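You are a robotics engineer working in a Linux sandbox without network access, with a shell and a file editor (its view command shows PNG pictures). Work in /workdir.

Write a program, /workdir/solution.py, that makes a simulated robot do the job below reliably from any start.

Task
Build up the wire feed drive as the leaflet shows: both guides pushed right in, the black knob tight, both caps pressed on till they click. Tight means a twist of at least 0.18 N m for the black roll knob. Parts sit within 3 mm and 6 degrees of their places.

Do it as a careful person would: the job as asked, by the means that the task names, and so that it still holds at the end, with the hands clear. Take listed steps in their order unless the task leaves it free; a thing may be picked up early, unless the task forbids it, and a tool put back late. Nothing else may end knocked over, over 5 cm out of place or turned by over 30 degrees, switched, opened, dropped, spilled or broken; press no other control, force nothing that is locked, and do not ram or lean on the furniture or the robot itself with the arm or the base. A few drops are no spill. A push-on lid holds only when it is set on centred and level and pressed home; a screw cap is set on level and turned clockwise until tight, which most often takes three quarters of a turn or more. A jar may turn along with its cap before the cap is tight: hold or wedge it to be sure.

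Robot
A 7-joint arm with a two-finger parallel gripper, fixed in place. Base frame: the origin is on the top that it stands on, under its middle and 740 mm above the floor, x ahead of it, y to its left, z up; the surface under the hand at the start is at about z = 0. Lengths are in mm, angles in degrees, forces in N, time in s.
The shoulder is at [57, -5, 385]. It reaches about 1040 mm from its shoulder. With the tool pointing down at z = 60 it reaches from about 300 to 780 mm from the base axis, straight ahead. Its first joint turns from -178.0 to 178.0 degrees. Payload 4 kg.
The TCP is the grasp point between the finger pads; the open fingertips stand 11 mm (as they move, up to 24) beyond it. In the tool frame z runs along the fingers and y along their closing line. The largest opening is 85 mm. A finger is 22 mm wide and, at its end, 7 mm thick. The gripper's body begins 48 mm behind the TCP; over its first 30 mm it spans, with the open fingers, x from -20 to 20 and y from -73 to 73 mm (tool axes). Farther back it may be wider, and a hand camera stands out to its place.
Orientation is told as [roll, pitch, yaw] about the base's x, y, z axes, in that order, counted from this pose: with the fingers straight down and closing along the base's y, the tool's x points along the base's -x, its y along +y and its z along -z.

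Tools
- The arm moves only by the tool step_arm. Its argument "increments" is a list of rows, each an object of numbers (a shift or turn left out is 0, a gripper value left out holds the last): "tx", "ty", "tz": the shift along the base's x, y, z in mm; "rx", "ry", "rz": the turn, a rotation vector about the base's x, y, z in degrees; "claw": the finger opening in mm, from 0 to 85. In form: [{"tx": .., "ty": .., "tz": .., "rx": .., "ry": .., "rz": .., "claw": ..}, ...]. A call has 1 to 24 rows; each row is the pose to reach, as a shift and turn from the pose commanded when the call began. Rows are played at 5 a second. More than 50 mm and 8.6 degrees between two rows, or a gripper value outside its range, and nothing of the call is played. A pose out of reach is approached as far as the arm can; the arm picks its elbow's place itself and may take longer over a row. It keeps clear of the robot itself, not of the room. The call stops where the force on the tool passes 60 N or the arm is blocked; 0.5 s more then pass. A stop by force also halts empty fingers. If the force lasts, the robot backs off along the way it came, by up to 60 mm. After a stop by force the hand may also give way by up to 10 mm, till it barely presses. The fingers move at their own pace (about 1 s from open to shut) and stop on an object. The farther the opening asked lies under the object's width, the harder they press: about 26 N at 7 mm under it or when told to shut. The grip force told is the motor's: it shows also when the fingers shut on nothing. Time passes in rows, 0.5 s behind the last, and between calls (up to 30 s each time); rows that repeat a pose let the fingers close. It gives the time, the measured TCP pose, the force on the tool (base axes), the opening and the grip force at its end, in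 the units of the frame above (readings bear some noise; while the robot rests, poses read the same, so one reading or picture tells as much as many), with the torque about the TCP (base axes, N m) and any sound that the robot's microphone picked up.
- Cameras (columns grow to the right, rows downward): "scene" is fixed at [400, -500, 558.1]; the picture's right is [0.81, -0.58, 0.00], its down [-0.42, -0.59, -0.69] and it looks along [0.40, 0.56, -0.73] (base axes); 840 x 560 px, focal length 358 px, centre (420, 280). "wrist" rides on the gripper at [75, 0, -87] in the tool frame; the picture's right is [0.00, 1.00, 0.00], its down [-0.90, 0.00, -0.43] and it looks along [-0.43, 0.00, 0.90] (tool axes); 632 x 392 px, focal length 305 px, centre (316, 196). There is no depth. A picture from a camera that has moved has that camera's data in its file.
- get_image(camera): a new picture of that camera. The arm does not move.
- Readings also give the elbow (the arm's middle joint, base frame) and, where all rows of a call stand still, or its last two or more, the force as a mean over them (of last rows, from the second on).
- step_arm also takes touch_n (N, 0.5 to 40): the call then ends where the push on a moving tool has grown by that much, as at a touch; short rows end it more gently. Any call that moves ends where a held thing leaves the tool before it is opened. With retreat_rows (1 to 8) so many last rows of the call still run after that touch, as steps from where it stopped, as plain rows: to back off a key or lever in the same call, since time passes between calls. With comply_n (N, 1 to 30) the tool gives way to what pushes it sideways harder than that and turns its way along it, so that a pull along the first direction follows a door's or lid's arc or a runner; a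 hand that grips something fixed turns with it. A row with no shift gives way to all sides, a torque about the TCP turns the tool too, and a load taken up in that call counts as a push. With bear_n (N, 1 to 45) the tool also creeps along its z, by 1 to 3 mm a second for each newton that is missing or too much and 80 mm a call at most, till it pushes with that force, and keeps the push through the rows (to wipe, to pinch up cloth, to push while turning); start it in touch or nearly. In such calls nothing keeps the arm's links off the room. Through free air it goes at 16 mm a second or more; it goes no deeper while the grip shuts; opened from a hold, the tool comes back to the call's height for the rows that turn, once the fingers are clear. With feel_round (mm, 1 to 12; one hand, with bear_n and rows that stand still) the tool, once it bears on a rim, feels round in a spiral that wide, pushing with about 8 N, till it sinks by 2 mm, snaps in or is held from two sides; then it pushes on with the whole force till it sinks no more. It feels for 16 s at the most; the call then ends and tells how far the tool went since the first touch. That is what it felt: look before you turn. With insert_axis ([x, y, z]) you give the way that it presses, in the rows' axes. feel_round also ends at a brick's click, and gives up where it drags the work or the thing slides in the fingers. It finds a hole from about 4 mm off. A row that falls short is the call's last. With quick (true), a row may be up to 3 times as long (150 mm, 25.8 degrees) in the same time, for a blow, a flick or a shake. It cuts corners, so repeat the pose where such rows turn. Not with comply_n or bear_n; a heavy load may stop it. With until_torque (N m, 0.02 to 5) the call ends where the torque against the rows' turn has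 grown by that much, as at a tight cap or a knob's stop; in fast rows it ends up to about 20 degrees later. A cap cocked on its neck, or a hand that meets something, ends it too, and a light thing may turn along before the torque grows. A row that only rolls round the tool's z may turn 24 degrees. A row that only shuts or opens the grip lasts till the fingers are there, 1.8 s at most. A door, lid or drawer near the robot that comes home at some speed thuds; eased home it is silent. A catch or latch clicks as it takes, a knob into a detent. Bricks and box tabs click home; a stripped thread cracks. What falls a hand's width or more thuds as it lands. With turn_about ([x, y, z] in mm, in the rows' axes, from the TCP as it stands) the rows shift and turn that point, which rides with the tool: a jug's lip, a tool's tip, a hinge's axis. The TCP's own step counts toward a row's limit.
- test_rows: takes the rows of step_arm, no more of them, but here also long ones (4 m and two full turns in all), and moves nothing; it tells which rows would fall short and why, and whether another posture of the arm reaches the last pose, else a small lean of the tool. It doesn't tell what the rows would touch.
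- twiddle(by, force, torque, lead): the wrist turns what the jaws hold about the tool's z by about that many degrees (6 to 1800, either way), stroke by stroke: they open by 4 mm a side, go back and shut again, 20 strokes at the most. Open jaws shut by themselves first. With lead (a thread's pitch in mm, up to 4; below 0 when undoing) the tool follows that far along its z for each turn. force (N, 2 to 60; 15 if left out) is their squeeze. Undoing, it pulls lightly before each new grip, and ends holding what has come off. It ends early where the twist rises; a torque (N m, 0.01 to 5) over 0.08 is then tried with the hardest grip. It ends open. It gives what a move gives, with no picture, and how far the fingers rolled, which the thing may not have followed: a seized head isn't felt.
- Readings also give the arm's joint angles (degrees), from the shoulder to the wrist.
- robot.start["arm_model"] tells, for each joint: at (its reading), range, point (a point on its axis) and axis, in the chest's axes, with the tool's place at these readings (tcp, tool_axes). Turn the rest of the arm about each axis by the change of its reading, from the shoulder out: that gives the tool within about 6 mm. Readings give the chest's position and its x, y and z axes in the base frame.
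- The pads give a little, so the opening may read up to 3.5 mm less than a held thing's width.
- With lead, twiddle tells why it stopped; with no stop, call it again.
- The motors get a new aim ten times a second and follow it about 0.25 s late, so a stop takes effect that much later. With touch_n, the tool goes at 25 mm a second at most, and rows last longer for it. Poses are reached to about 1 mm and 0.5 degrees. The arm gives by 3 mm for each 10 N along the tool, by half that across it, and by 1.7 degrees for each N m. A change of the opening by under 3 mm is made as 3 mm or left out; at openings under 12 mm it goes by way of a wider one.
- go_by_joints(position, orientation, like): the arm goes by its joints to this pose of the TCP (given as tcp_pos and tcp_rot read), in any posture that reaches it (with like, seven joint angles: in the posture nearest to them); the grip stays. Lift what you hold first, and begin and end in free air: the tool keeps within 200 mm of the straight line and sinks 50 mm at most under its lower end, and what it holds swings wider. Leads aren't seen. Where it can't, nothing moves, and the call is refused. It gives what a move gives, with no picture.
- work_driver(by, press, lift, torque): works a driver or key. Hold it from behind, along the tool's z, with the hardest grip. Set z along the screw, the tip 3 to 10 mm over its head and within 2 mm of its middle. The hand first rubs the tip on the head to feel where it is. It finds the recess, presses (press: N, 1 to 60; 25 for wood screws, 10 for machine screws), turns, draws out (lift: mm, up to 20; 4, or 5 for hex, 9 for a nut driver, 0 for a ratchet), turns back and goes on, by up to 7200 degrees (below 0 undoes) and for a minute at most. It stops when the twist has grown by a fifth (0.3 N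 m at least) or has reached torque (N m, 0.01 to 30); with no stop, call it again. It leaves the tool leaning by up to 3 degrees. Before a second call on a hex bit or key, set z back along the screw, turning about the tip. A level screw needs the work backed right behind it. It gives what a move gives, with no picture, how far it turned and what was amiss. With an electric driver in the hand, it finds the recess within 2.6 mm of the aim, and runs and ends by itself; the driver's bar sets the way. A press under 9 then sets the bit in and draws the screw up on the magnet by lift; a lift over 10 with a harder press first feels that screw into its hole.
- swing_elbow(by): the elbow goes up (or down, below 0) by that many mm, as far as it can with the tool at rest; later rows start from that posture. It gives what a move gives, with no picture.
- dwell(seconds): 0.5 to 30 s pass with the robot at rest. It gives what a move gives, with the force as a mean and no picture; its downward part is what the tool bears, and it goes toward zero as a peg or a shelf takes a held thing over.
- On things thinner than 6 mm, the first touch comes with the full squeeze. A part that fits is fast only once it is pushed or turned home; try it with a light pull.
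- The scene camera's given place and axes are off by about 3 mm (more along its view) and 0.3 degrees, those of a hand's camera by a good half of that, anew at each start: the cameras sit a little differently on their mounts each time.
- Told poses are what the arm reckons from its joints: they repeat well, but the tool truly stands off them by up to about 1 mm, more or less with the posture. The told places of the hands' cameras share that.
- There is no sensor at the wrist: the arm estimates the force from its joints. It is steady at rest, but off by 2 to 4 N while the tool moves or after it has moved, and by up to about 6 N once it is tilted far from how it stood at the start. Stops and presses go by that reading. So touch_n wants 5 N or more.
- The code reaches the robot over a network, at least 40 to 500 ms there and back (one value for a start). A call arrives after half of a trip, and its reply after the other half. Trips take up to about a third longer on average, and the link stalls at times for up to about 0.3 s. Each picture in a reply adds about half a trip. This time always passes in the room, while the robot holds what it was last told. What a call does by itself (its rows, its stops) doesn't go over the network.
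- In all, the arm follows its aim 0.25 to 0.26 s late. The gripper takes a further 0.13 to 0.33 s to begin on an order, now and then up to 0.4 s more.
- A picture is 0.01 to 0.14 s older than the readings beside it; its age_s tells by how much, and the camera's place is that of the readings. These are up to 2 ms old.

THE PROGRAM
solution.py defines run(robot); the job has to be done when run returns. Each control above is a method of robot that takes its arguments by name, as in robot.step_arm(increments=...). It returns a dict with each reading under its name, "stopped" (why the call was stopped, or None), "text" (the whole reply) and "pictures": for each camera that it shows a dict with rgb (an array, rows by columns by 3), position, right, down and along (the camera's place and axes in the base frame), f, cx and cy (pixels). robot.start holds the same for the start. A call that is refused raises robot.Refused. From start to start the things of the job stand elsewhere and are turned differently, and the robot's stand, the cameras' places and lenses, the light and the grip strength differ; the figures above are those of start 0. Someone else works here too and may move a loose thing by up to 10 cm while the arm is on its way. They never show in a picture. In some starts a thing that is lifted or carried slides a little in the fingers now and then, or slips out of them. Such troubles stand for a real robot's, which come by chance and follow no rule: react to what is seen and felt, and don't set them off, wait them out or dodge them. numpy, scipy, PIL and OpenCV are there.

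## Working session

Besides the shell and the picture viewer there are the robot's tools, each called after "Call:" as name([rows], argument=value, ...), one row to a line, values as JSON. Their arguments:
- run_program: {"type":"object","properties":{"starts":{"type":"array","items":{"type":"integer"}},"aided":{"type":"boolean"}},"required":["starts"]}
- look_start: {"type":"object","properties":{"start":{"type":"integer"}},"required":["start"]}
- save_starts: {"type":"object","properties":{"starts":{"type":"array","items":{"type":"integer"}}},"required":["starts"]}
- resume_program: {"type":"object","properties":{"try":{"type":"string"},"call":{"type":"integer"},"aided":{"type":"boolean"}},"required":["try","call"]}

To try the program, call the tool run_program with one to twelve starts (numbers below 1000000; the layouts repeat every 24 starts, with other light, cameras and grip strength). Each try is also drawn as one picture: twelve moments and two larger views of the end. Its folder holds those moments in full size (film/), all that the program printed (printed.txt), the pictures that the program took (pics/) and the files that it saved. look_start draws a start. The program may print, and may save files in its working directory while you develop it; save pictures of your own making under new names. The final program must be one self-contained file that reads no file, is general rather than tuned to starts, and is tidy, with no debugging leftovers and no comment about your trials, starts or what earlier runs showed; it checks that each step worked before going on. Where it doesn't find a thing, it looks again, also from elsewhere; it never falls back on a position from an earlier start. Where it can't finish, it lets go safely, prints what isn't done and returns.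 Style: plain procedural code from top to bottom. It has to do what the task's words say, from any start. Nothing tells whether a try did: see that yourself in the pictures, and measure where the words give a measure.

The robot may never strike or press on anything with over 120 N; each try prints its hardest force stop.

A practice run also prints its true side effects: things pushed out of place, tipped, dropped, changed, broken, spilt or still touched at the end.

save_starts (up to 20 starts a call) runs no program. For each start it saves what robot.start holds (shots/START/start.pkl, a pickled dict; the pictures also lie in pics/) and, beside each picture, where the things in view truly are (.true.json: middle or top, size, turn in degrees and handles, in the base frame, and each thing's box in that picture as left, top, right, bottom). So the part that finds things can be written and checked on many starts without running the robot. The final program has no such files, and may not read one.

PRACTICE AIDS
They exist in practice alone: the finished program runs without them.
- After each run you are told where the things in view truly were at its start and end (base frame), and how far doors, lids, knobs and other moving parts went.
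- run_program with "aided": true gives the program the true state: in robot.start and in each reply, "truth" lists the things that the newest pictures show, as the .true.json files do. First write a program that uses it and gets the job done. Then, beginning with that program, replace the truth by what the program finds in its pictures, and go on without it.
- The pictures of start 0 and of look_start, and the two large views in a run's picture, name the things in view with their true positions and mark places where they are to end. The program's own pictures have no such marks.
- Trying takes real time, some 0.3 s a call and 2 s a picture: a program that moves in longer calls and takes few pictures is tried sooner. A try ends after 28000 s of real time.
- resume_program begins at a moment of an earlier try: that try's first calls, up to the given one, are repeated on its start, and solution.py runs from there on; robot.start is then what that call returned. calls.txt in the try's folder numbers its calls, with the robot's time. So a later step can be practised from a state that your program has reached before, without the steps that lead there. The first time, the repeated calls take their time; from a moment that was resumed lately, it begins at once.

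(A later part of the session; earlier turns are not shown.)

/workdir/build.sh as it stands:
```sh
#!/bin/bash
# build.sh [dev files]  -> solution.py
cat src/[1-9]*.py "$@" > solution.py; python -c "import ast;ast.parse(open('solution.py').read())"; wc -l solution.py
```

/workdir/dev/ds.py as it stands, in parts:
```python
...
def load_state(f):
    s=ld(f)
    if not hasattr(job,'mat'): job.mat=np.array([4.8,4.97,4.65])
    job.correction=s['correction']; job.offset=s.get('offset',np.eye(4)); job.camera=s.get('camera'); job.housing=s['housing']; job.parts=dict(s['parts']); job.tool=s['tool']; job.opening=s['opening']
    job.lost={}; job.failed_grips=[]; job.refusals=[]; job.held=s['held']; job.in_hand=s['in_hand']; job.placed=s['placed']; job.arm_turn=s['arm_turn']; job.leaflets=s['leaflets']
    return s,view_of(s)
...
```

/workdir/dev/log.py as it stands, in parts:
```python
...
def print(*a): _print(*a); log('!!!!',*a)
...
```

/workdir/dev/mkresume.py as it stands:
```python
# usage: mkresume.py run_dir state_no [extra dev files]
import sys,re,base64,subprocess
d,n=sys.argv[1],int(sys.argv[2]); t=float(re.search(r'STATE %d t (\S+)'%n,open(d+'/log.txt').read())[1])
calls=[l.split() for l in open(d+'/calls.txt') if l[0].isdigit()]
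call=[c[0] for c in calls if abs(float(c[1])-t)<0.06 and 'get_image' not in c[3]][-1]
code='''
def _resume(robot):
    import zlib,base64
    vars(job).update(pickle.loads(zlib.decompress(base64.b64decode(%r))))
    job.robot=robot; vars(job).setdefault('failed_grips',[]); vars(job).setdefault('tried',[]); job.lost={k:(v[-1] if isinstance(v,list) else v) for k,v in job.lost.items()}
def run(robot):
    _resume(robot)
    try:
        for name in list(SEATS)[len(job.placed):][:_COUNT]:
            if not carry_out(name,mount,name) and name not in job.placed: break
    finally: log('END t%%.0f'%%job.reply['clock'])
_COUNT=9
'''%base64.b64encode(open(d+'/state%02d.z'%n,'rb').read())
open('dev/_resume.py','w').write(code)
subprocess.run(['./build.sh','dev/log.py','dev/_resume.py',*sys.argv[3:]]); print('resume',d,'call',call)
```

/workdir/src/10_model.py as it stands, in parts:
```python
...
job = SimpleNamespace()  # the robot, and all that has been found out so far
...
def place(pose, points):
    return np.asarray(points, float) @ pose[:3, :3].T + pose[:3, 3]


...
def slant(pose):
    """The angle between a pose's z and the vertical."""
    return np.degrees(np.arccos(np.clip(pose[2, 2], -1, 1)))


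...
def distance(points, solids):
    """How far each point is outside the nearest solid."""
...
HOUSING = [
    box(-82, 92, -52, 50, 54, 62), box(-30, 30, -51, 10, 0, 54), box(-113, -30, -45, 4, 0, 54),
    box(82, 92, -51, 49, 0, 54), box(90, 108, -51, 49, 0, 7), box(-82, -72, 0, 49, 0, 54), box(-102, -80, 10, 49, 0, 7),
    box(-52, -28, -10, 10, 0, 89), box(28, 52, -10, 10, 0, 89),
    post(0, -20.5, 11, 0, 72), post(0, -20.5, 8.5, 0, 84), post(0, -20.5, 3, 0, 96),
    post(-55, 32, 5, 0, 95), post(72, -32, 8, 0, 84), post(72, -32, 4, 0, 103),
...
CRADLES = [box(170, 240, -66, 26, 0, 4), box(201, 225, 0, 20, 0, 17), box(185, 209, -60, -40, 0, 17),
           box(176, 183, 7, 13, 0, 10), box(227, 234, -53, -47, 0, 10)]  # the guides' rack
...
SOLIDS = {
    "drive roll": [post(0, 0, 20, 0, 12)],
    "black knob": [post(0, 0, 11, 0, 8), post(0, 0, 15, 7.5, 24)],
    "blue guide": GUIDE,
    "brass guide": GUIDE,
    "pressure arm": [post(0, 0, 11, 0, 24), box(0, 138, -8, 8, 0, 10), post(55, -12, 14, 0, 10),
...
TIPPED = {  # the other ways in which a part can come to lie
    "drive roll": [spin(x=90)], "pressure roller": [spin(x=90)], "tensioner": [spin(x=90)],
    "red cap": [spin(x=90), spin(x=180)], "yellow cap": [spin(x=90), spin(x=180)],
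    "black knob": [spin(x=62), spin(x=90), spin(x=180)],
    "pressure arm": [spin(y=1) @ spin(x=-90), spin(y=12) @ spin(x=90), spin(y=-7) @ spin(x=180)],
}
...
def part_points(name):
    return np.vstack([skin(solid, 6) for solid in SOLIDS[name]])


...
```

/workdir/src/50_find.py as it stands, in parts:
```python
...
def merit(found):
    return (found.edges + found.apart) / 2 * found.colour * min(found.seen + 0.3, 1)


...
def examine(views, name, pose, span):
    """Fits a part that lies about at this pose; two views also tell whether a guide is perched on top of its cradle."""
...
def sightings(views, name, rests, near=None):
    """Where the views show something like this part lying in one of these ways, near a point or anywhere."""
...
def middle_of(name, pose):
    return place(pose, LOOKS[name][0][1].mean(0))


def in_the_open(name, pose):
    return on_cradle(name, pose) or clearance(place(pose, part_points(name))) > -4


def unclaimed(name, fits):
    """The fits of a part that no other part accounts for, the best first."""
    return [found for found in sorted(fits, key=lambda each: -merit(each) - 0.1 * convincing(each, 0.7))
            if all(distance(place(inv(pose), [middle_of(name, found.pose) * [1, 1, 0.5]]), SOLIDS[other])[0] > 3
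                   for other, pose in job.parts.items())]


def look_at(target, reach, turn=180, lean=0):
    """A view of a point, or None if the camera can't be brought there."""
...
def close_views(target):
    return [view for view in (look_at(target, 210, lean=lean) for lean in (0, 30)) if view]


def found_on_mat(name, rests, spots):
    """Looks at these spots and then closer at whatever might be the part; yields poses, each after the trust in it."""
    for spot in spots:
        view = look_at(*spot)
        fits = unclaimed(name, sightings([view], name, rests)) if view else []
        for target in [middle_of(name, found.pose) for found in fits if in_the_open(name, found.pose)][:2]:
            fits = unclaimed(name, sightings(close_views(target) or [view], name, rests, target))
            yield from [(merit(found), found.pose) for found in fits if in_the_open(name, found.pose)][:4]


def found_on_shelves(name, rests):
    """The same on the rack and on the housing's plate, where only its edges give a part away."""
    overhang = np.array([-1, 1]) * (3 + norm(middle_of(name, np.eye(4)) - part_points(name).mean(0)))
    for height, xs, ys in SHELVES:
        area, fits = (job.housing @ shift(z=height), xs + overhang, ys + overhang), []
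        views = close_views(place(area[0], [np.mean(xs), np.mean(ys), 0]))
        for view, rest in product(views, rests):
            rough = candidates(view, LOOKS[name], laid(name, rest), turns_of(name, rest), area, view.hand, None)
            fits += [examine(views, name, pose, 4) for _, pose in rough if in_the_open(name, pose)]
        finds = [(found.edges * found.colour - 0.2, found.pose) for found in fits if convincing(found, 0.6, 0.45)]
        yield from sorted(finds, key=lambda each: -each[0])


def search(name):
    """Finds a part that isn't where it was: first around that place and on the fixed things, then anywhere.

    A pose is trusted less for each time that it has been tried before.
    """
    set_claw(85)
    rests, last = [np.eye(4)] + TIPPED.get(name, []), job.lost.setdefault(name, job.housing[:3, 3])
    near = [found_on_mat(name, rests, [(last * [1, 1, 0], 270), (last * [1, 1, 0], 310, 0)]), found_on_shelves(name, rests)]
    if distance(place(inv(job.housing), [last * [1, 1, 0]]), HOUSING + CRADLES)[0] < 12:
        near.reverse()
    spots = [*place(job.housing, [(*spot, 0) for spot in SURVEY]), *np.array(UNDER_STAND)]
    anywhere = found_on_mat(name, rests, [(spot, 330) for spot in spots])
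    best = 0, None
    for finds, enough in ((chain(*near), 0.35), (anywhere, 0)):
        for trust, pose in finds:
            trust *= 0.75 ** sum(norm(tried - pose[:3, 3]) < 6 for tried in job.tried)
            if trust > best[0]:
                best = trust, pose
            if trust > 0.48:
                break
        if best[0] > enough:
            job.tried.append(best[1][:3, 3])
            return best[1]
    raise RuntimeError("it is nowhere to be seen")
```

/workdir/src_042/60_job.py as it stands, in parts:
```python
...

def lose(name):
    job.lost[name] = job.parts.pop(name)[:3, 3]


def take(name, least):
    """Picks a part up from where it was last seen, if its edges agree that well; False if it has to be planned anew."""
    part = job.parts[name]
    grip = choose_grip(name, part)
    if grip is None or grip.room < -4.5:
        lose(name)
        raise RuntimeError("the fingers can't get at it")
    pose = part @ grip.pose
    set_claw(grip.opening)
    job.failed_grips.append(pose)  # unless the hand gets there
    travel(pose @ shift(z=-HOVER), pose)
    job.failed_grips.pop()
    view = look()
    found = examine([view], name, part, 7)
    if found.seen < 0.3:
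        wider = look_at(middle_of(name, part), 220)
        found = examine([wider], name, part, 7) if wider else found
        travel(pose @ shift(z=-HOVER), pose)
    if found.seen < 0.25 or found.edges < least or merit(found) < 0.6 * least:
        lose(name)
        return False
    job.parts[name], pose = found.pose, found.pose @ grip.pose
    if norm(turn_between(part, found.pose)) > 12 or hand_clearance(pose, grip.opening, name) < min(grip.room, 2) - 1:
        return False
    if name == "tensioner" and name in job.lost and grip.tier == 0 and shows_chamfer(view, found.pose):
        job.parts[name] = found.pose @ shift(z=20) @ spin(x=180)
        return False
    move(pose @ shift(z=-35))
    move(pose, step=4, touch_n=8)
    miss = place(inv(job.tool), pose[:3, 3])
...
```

View /tmp/a.png

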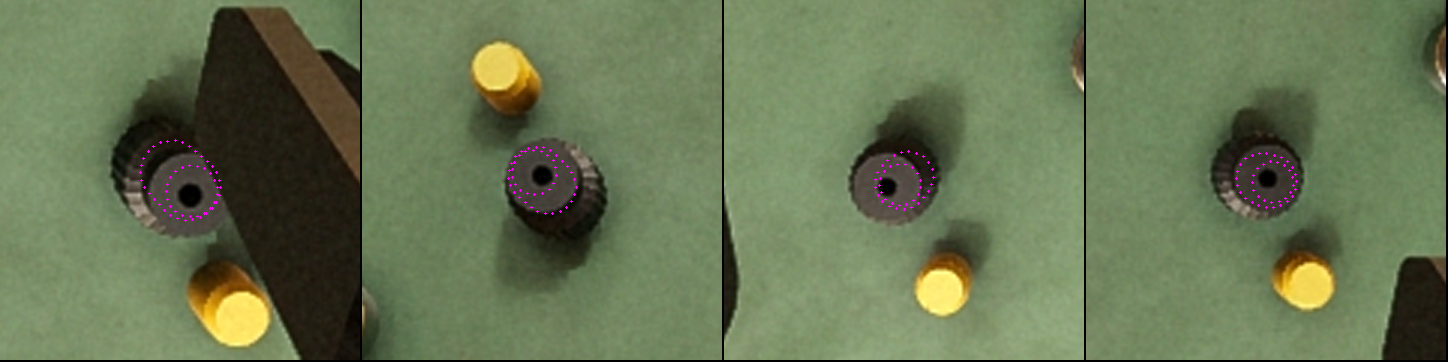

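```bash
cd /workdir; python - <<'E'
p='src/60_job.py'; s=open(p).read()
s=s.replace('''def lose(name):
    job.lost[name] = job.parts.pop(name)[:3, 3]


''','')
open(p,'w').write(s)
p='src/50_find.py'; s=open(p).read()
s=s.replace('''def found_on_mat(name, rests, spots):
    """Looks at these spots and then closer at whatever might be the part; yields poses, each after the trust in it."""
    for spot in spots:
        view = look_at(*spot)
        fits = unclaimed(name, sightings([view], name, rests)) if view else []
        for target in [middle_of(name, found.pose) for found in fits if in_the_open(name, found.pose)][:2]:
            fits = unclaimed(name, sightings(close_views(target) or [view], name, rests, target))
''','''def lose(name):
    job.lost[name] = job.parts.pop(name)[:3, 3]


def rests_of(name):
    return [np.eye(4)] + TIPPED.get(name, [])


def check_neighbours(view, name, fits):
    """Looks anew for each loose part in whose place a lost one seems to lie, since it may have been knocked aside."""
    for other, pose in [item for item in job.parts.items() if item[0] not in job.placed]:
        rivals = [merit(found) for found in fits
                  if distance(place(inv(pose) @ found.pose, part_points(name)), SOLIDS[other]).min() < -2]
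        still = examine([view], other, pose, 8) if rivals else None
        if still is None or still.seen < 0.7:
            continue
        if merit(still) > 0.7 * max(rivals):
            job.parts[other] = still.pose
        else:
            lose(other)
            for found in unclaimed(other, sightings([view], other, rests_of(other), job.lost[other]))[:1]:
                job.parts[other] = found.pose


def found_on_mat(name, spots):
    """Looks at these spots and then closer at whatever might be the part; yields poses, each after the trust in it."""
    for view in filter(None, (look_at(*spot) for spot in spots)):
        fits = sightings([view], name, rests_of(name))
        check_neighbours(view, name, fits)
        targets = [middle_of(name, found.pose) for found in unclaimed(name, fits) if in_the_open(name, found.pose)]
        for target in targets[:2]:
            fits = unclaimed(name, sightings(close_views(target) or [view], name, rests_of(name), target))
''')
s=s.replace("def found_on_shelves(name, rests):","def found_on_shelves(name):")
s=s.replace("for view, rest in product(views, rests):","for view, rest in product(views, rests_of(name)):")
s=s.replace('''    rests, last = [np.eye(4)] + TIPPED.get(name, []), job.lost.setdefault(name, job.housing[:3, 3])
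    near = [found_on_mat(name, rests, [(last * [1, 1, 0], 270), (last * [1, 1, 0], 310, 0)]), found_on_shelves(name, rests)]
    if distance(place(inv(job.housing), [last * [1, 1, 0]]), HOUSING + CRADLES)[0] < 12:
''','''    last = job.lost.setdefault(name, job.housing[:3, 3]) * [1, 1, 0]
    near = [found_on_mat(name, [(last, 270), (last, 310, 0)]), found_on_shelves(name)]
    if distance(place(inv(job.housing), [last]), HOUSING + CRADLES)[0] < 12:
''')
s=s.replace("found_on_mat(name, rests, [(spot, 330)","found_on_mat(name, [(spot, 330)")
open(p,'w').write(s)
E
grep -n "found_on_\|rests" dev/log.py | head; cat > dev/t38.py <<'E'
for k in (27,28,35):
    s,v=load_state(f'runs/044_start97/p{k:03d}.pkl')
    fits=sightings([v],'black knob',rests_of('black knob'))
    check_neighbours(v,'black knob',fits)
    P=job.parts.get('yellow cap'); print(k,None if P is None else (place(inv(job.housing),P[:3,3]).round(1),slant(P)),[in_the_open('black knob',f.pose) for f in unclaimed('black knob',fits)])
E
./mk.sh dev/t38.py; python dev/mkresume.py runs/044_start97 4 | tail -1
```

```text
59:def _sg(r,v,n,rests,near=None):
60:    if len(rests)>1 or n in job.lost: log('  sightings',n,len(v),[(_loc(f.pose[:3,3]),round(slant(f.pose)),_fs(f)) for f in sorted(r,key=merit,reverse=True)[:3]],_true(n))
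63:def _shelves(n,rests,_f=found_on_shelves):
64:    for t,p in _f(n,rests):
66:found_on_shelves=_shelves
27 (array([  90.7, -217.7,   -0.3]), np.float64(0.0)) [np.True_, np.True_, np.True_, np.True_, np.True_, np.True_, np.True_, np.True_, np.True_]
28 (array([  88.9, -215.9,   -0.3]), np.float64(0.0)) [np.True_, np.True_, np.True_, np.True_, np.True_, np.True_, np.True_, np.True_, np.True_, np.True_, np.True_]
35 (array([  90.8, -219.1,   -0.3]), np.float64(0.0)) [np.True_, np.True_, np.True_, np.True_, np.True_, np.True_, np.True_, np.True_, np.True_, np.True_, np.True_, np.True_, np.True_]
resume runs/044_start97 call 124
```

```bash
cd /workdir; awk '/MOUNT tensioner/{c++} c>=1' runs/044_start95/log.txt | grep -v "sightings\|  look \|bearings" | cut -c1-170 | sed -n 1,90p
```

```text
MOUNT tensioner t1042 cpu74
STRAIGHTEN_ARM t1042 cpu74
TAKE tensioner 0.3 t1042 cpu74
  grip tier=0 turn0 w6 tilt0 room81.1 open20 at [-110.7, -174.8, -0.1] slant0
  examine tensioner seen1.00 edges0.68 col0.67 ap1.00 moved [0.1 1.1] 0 
    move {'touch_n': 8} to [-134.4, -193.4, 29.1] t1063.0 H[-134.3, -192.8, 29.0] F[-0.7, 0.3, 1.2] w20.0  
PUT_ON_PIN tensioner t1067 cpu75
    swing FAILED from [40, 54, 2, 92, -4, 34, -134] to [27, 44, 0, 131, 0, 5, 108] [72.0, -152.5, 64.0] at [35, 50, 2, 106, -2, 24, -46] [ -0.5   0.6 149.1] t1073.1 H[-63
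!!!! tensioner: it slipped out of the fingers
STATE 12 t 1073.1
MOUNT tensioner t1073 cpu75
STRAIGHTEN_ARM t1073 cpu75
SEARCH tensioner t1073 cpu75
  FOUND tensioner [-46.8, -235.6, 9.9] slant0 p059
TAKE tensioner 0.2 t1086 cpu77
  grip tier=0 turn0 w6 tilt0 room54.2 open20 at [-89.8, -141.7, -0.1] slant0
  examine tensioner seen1.00 edges0.58 col0.69 ap1.00 moved [ 0.3 -0.3] 0 
    move {'touch_n': 8} to [-77.4, -169.3, 29.1] t1098.0 H[-77.4, -169.5, 28.7] F[-1.1, 0.5, 1.5] w20.0  
PUT_ON_PIN tensioner t1101 cpu78
    swing FAILED from [35, 50, 0, 103, 0, 26, -56] to [27, 44, 0, 130, 0, 5, 109] [72.0, -151.9, 64.0] at [30, 46, 0, 120, 1, 13, 45] [ 0.2  0.4 59.3] t1107.5 H[14.6, -15
!!!! tensioner: it slipped out of the fingers
STATE 13 t 1107.5
MOUNT tensioner t1108 cpu78
STRAIGHTEN_ARM t1108 cpu78
SEARCH tensioner t1108 cpu78
  FOUND tensioner [69.8, -117.9, 9.9] slant90 p063
TAKE tensioner 0.2 t1127 cpu80
  grip tier=2 turn180 w6 tilt0 room18.5 open20 at [-27.9, -152.8, 9.9] slant90
  examine tensioner seen1.00 edges0.48 col0.72 ap0.94 moved [-0.5  0. ] 0 
    move {'touch_n': 8} to [28.5, -137.8, 29.1] t1137.8 H[28.7, -138.1, 29.7] F[-0.4, 0.0, 1.5] w20.4  
SET_DOWN t1141 cpu81
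    swing [30, 46, 0, 122, 0, 12, 160] t1157.4 H[22.5, -161.2, 59.6] F[-0.1, 0.0, -1.2] w6.0  
    move {'touch_n': 6} to [21.9, -161.3, 24.7] t1160.6 H[21.7, -161.5, 29.6] F[-0.3, 0.1, 0.6] w6.0  stopped in row 12: TOUCH; the commanded pose now lies on the row's l
TAKE tensioner 0.3 t1164 cpu82
  grip tier=1 turn270 w18 tilt55 room63.8 open32 at [-20.0, -120.0, 9.9] slant90
  examine tensioner seen1.00 edges0.37 col0.77 ap1.00 moved [-0.5  0. ] -0 
    move {'touch_n': 8} to [-38.7, -145.7, 26.1] t1188.6 H[-39.1, -145.6, 26.0] F[-1.6, 0.1, 0.2] w32.0  
SET_DOWN t1192 cpu83
    swing [57, 70, 5, 76, 32, 80, -154] t1193.5 H[-38.8, -145.9, 88.8] F[-1.4, -0.2, -3.6] w18.0  
    swing [56, 60, 3, 99, 55, 57, -70] t1199.0 H[-54.4, -97.2, 99.2] F[-1.6, 0.8, -2.3] w18.0  
    swing [53, 50, -1, 121, 79, 36, 14] t1204.4 H[-17.3, -136.0, 88.8] F[0.1, -0.4, -1.4] w18.0  
    swing [53, 50, -1, 121, 79, 36, 14] t1204.4 H[-17.3, -136.0, 88.8] F[0.1, -0.4, -1.4] w18.0  
    swing [54, 54, 0, 120, 84, 35, 9] t1205.6 H[-16.9, -135.8, 62.7] F[-1.0, -0.3, -0.4] w18.0  
    move {'touch_n': 6} to [-17.3, -135.9, 28.3] t1209.0 H[-17.4, -135.6, 30.9] F[-0.5, -0.5, -0.1] w18.0  stopped in row 13: TOUCH; the commanded pose now lies on the ro
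TAKE tensioner 0.3 t1212 cpu84
  grip tier=0 turn0 w6 tilt0 room8.6 open20 at [-20.0, -120.0, -0.1] slant0
  examine tensioner seen1.00 edges0.41 col0.66 ap0.94 moved [ 0.7 -2.3] 0 
    move {'touch_n': 8} to [-50.6, -123.0, 29.1] t1227.2 H[-51.0, -122.8, 29.0] F[-0.5, -0.5, 1.4] w20.0  
PUT_ON_PIN tensioner t1231 cpu84
    swing FAILED from [30, 49, 2, 106, -4, 25, -149] to [27, 44, 0, 130, 0, 5, 109] [72.0, -151.6, 64.3] at [29, 48, 2, 114, -3, 19, -70] [   0.1   -0.3 -179.4] t1237.0 H
!!!! tensioner: it slipped out of the fingers
STATE 14 t 1237.0
MOUNT tensioner t1237 cpu85
STRAIGHTEN_ARM t1237 cpu85
SEARCH tensioner t1237 cpu85
  FOUND tensioner [-33.3, -195.0, 9.9] slant90 p069
TAKE tensioner 0.2 t1249 cpu87
  grip tier=2 turn0 w20 tilt0 room57.4 open34 at [3.3, -97.9, 9.9] slant90
  examine tensioner seen0.78 edges0.51 col0.73 ap1.00 moved [0.2 0. ] -0 
    move {'touch_n': 8} to [-33.0, -194.9, 29.2] t1261.3 H[-32.8, -194.7, 29.5] F[0.5, -0.7, 0.9] w34.4  
SET_DOWN t1265 cpu88
    swing FAILED from [37, 47, 1, 113, -1, 20, -96] to [35, 45, 0, 135, 0, 0, -35] [85.0, -200.2, 59.5] at [34, 45, -1, 133, 10, 2, -50] [-0.2  0.1  4.6] t1268.7 H[75.3, 
!!!! tensioner: it slipped out of the fingers
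STATE 15 t 1268.7
MOUNT tensioner t1269 cpu88
STRAIGHTEN_ARM t1269 cpu88
SEARCH tensioner t1269 cpu88
  FOUND tensioner [70.1, -198.7, 9.9] slant90 p073
TAKE tensioner 0.2 t1284 cpu90
  grip tier=1 turn270 w18 tilt55 room33.3 open32 at [17.2, -109.4, 9.9] slant90
  examine tensioner seen1.00 edges0.51 col0.74 ap0.99 moved [-0.7  0. ] 0 
    move {'touch_n': 8} to [-9.6, -128.2, 26.1] t1295.2 H[-9.3, -128.1, 25.6] F[-0.9, -0.3, 0.3] w32.0  
SET_DOWN t1298 cpu90
    swing [50, 68, 4, 72, 24, 88, -156] t1300.3 H[-9.0, -127.5, 123.3] F[0.2, -0.5, -0.9] w18.0  
    swing [49, 56, 2, 105, 74, 62, -79] t1305.8 H[-64.0, -9.0, 170.3] F[-0.8, -0.3, -0.8] w18.0  
    swing [49, 43, -1, 138, 123, 36, -2] t1312.3 H[-10.5, -133.1, 122.6] F[0.5, 1.4, -0.3] w18.0  
    swing [49, 43, -1, 138, 123, 36, -2] t1312.3 H[-10.5, -133.1, 122.6] F[0.5, 1.4, -0.3] w18.0  
    swing [47, 56, -3, 136, 131, 44, -12] t1313.9 H[-10.4, -132.4, 62.8] F[0.1, -0.1, -0.8] w18.0  
    move {'touch_n': 6} to [-10.7, -132.6, 27.8] t1317.1 H[-11.0, -132.7, 32.4] F[-0.2, 0.8, 0.7] w18.0  stopped in row 13: TOUCH; the commanded pose now lies on the row'
TAKE tensioner 0.3 t1320 cpu91
  grip tier=0 turn0 w6 tilt0 room21.4 open20 at [-20.0, -120.0, -0.1] slant0
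  examine tensioner seen1.00 edges0.63 col0.64 ap0.99 moved [ 0.1 -2.9] 0 
TAKE tensioner 0.3 t1343 cpu93
  grip tier=2 turn270 w18 tilt35 room41.8 open32 at [-21.8, -117.7, 19.9] slant180
  examine tensioner seen1.00 edges0.51 col0.65 ap0.99 moved [ 0.3 -0.8] 0 
    move {'touch_n': 8} to [-11.9, -131.5, 33.0] t1366.7 H[-12.2, -131.7, 32.8] F[-0.2, 1.1, 0.1] w32.0  
SET_DOWN t1370 cpu94
    swing [49, 42, 0, 137, 122, 35, 0] t1374.7 H[-12.0, -131.4, 128.3] F[-0.9, -0.1, -2.6] w18.0  
    swing [52, 54, 1, 106, 71, 62, -81] t1381.8 H[-62.0, -43.0, 169.4] F[-0.2, -0.3, -1.8] w18.0  
    swing [56, 66, 3, 75, 20, 90, -162] t1387.1 H[9.5, -197.3, 128.2] F[-0.8, -1.2, -0.6] w18.0  
```

```bash
cd /workdir; sed -i 's/def _shelves(n,rests,_f=found_on_shelves):/def _shelves(n,_f=found_on_shelves):/; s/for t,p in _f(n,rests):/for t,p in _f(n):/' dev/log.py; python dev/mkresume.py runs/044_start97 4 | tail -1
```

```text
resume runs/044_start97 call 124
```

Call:
resume_program(try="044_start97", call=124)

```text
start 97: the program ran to its end; ended at 1417 s after 414 calls; force stops 0; side effects: none; picture: runs/045_start97/film.png
truly, at the start (base frame, mm): square-bored drive roll middle [817.0, -197.0, 6.0], turned 43.0 degrees; pressure arm middle [611.0, -54.0, 20.0], turned -174.0 degrees; pressure roller middle [371.0, -156.0, 6.0], turned 84.0 degrees; blue inlet guide middle [313.0, -305.0, 18.0], turned 90.0 degrees; brass outlet guide middle [317.0, -245.0, 18.0], turned -90.0 degrees; orange-knobbed tensioner middle [797.0, -311.0, 10.0], turned -121.0 degrees; black roll knob middle [687.0, -257.0, 12.0], turned -48.0 degrees; red pivot cap middle [299.0, -167.0, 8.0], turned -169.0 degrees; yellow axle cap middle [442.0, -111.0, 8.0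], turned 24.0 degrees
truly, at the end (base frame, mm): square-bored drive roll middle [520.0, -275.0, 78.0], turned 90.0 degrees; pressure arm middle [512.0, -319.0, 82.0], turned -180.0 degrees; pressure roller middle [521.0, -310.0, 78.0], turned -73.0 degrees; blue inlet guide middle [566.0, -295.0, 78.0], turned 148.0 degrees; brass outlet guide middle [474.0, -295.0, 78.0], turned 90.0 degrees; orange-knobbed tensioner middle [448.0, -316.0, 94.0], turned -180.0 degrees; black roll knob middle [520.0, -274.0, 96.0], turned -14.0 degrees; red pivot cap middle [575.0, -327.0, 95.0], turned -155.0 degrees; yellow axle cap middle [520.0, -310.0, 93.0], turned 9.0 degrees; feed drive leaflet middle [610.0, -489.0, 133.0], turned 179.0 degrees; red tray middle [130.0, -250.0, 12.0], turned 180.0 degrees
truly, parts that move: light switch rocker turns from -7 (shut) to 7 (open) degrees: 7 at the start, 7 to 7 on the way, 7 at the end
black knob: it slipped out of the fingers
pressure roller: it slipped out of the fingers
tensioner: it slipped out of the fingers
tensioner: it slipped out of the fingers
tensioner: it slipped out of the fingers
```

```bash
cd /workdir; grep -v "  look \|bearings\|swing \[\|move {" runs/045_start97/log.txt | cut -c1-190 | sed -n 1,42p; grep -c . runs/045_start97/log.txt; grep "FAILED" runs/045_start97/log.txt | cut -c1-230
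```

```text
STATE 1 t 333.5
MOUNT black knob t334 cpu1
SEARCH black knob t334 cpu1
  sightings black knob 1 [] 
  sightings black knob 1 [([82.2, -147.4, 9.7], 62, 'seen1.00 edges0.60 col0.72 ap1.00'), ([82.5, -146.4, 14.7], 90, 'seen1.00 edges0.46 col0.65 ap1.00'), ([98.1, -134.8, 14.7], 90, 'seen1.0
  sightings black knob 2 [([84.4, -149.1, 9.4], 62, 'seen1.00 edges0.61 col0.80 ap1.00'), ([84.2, -149.5, 9.4], 62, 'seen1.00 edges0.60 col0.80 ap1.00'), ([96.6, -151.3, 23.7], 180, 'seen1.0
  FOUND black knob [95.9, -152.1, 15.7] slant62 p004
TAKE black knob 0.2 t385 cpu9
  grip tier=1 turn75 w30 tilt14 room7.6 open44 at [84.4, -149.1, 9.4] slant62
  examine black knob seen1.00 edges0.74 col0.88 ap1.00 moved [0.8 0.3] 1 
SET_DOWN t405 cpu10
    swing FAILED from [15, 58, 1, 135, 111, 60, 164] to [14, 71, 0, 130, 114, 64, 157] [66.8, -133.7, 61.8] at [15, 68, 1, 131, 114, 62, 158] [-0.1  0.3 -0. ] t428.8 H[65.7, -133.4, 76.9] F[
!!!! black knob: it slipped out of the fingers
STATE 2 t 428.8
MOUNT black knob t429 cpu13
SEARCH black knob t429 cpu13
  sightings black knob 1 [([55.2, -118.6, 0.0], 0, 'seen1.00 edges0.86 col0.91 ap1.00'), ([55.0, -118.8, 0.0], 0, 'seen1.00 edges0.50 col0.95 ap1.00'), ([44.2, -110.1, 14.7], 90, 'seen1.00 e
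  sightings black knob 2 [([55.5, -118.6, -0.3], 0, 'seen1.00 edges0.55 col0.85 ap1.00'), ([57.0, -119.1, -0.3], 0, 'seen1.00 edges0.34 col0.90 ap1.00'), ([64.9, -109.1, 14.4], 90, 'seen1.00
  FOUND black knob [55.5, -118.6, 13.2] slant0 p008
TAKE black knob 0.2 t453 cpu19
  grip tier=0 turn75 w30 tilt0 room9.0 open44 at [55.5, -118.6, -0.3] slant0
  examine black knob seen1.00 edges0.57 col0.77 ap1.00 moved [ 0.8 -0.8] 0 
PUT_ON_PIN black knob t472 cpu20
  INHAND black knob seen0.74 edges0.46 col0.98 ap0.15 [2.29 0.08 0.  ] [ 0. -0.  0.] 
  INHAND black knob seen0.78 edges0.69 col1.00 ap0.19 [ 0.12  0.34 -0.7 ] [ 0. -0.  0.] 
  SIGHTED black knob seen1.00 edges0.60 col0.99 ap0.14 proud 8.1 yaw -0.0 
TIGHTEN_KNOB t494 cpu22
    twiddle 1030.0 6 [0.04, -0.29, -0.12] None
    twiddle 1030.0 6 [0.05, 0.2, -0.17] None
    twiddle 97.0 3 [-0.1, -0.01, -0.19] the twist at the wrist rose to the torque asked for
    twiddle 1.0 2 [0.16, -0.15, -0.24] the twist at the wrist rose to the torque asked for
  SIGHTED black knob seen1.00 edges0.56 col0.99 ap0.16 proud 2.0 yaw -0.0 
STATE 3 t 718.4
MOUNT blue guide t718 cpu22
TAKE blue guide 0.5 t718 cpu22
  grip tier=0 turn180 w15 tilt0 room4.2 open29 at [201.1, 8.5, 18.0] slant0
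  examine blue guide seen1.00 edges0.83 col0.91 ap1.00 moved [0.2 1. ] 0 
PUT_IN_BORE blue guide t743 cpu23
  INHAND blue guide seen0.70 edges0.82 col0.80 ap1.00 [-0.04  0.52 -0.  ] [ 0. -0.  0.] 
  SIGHTED blue guide seen1.00 edges0.51 col0.86 ap0.82 proud 0.0 yaw -0.0 
PUSH_GUIDE blue guide 0.0 t772 cpu25
  SIGHTED blue guide seen1.00 edges0.51 col0.85 ap0.77 proud -0.2 yaw -0.0 
409
    swing FAILED from [15, 58, 1, 135, 111, 60, 164] to [14, 71, 0, 130, 114, 64, 157] [66.8, -133.7, 61.8] at [15, 68, 1, 131, 114, 62, 158] [-0.1  0.3 -0. ] t428.8 H[65.7, -133.4, 76.9] F[-0.1, 0.7, -1.2] w0.0  the held thing le
    swing FAILED from [-28, 45, -1, 125, 6, 10, 111] to [-25, 53, 0, 94, 0, 33, 116] [0.3, -81.1, 60.6] at [-27, 47, 0, 117, 0, 15, 117] [-0.  -0.1  0.3] t966.9 H[110.4, -119.1, 56.4] F[1.5, 1.0, 0.7] w0.0  the held thing left the
    swing FAILED from [-26, 82, -24, 26, 27, 65, 165] to [-17, 58, 0, 83, 5, 29, 163] [-118.5, -109.2, 59.3] at [-19, 62, -5, 73, 10, 36, 162] [-0.4  0.  -2.9] t1088.1 H[-157.5, -105.5, 56.5] F[0.3, 1.0, 0.8] w0.0  the held thing 
    swing FAILED from [-18, 72, 0, 45, 0, 63, -6] to [-30, 61, -25, 82, 32, 44, 149] [-76.4, -141.3, 58.5] at [-30, 61, -25, 82, 32, 44, 149] [0.1 0.1 0. ] t1143.5 H[-75.9, -141.1, 58.1] F[1.2, -0.3, 0.3] w0.0  the held thing left
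    swing FAILED from [-10, 49, 0, 108, 0, 24, -74] to [-19, 49, 0, 107, 0, 24, 110] [40.6, -148.9, 63.9] at [-15, 49, 1, 108, -2, 23, 44] [ 0.   0.2 63.7] t1325.2 H[33.6, -173.3, 63.4] F[1.2, -0.8, -0.4] w0.0  the held thing left
```

```bash
cd /workdir; ./build.sh dev/log.py; rm -rf src_045; cp -r src src_045; df -h /workdir | tail -1
```

```text
1644 solution.py
/dev/vda        252G   15G   67G  19% /
```

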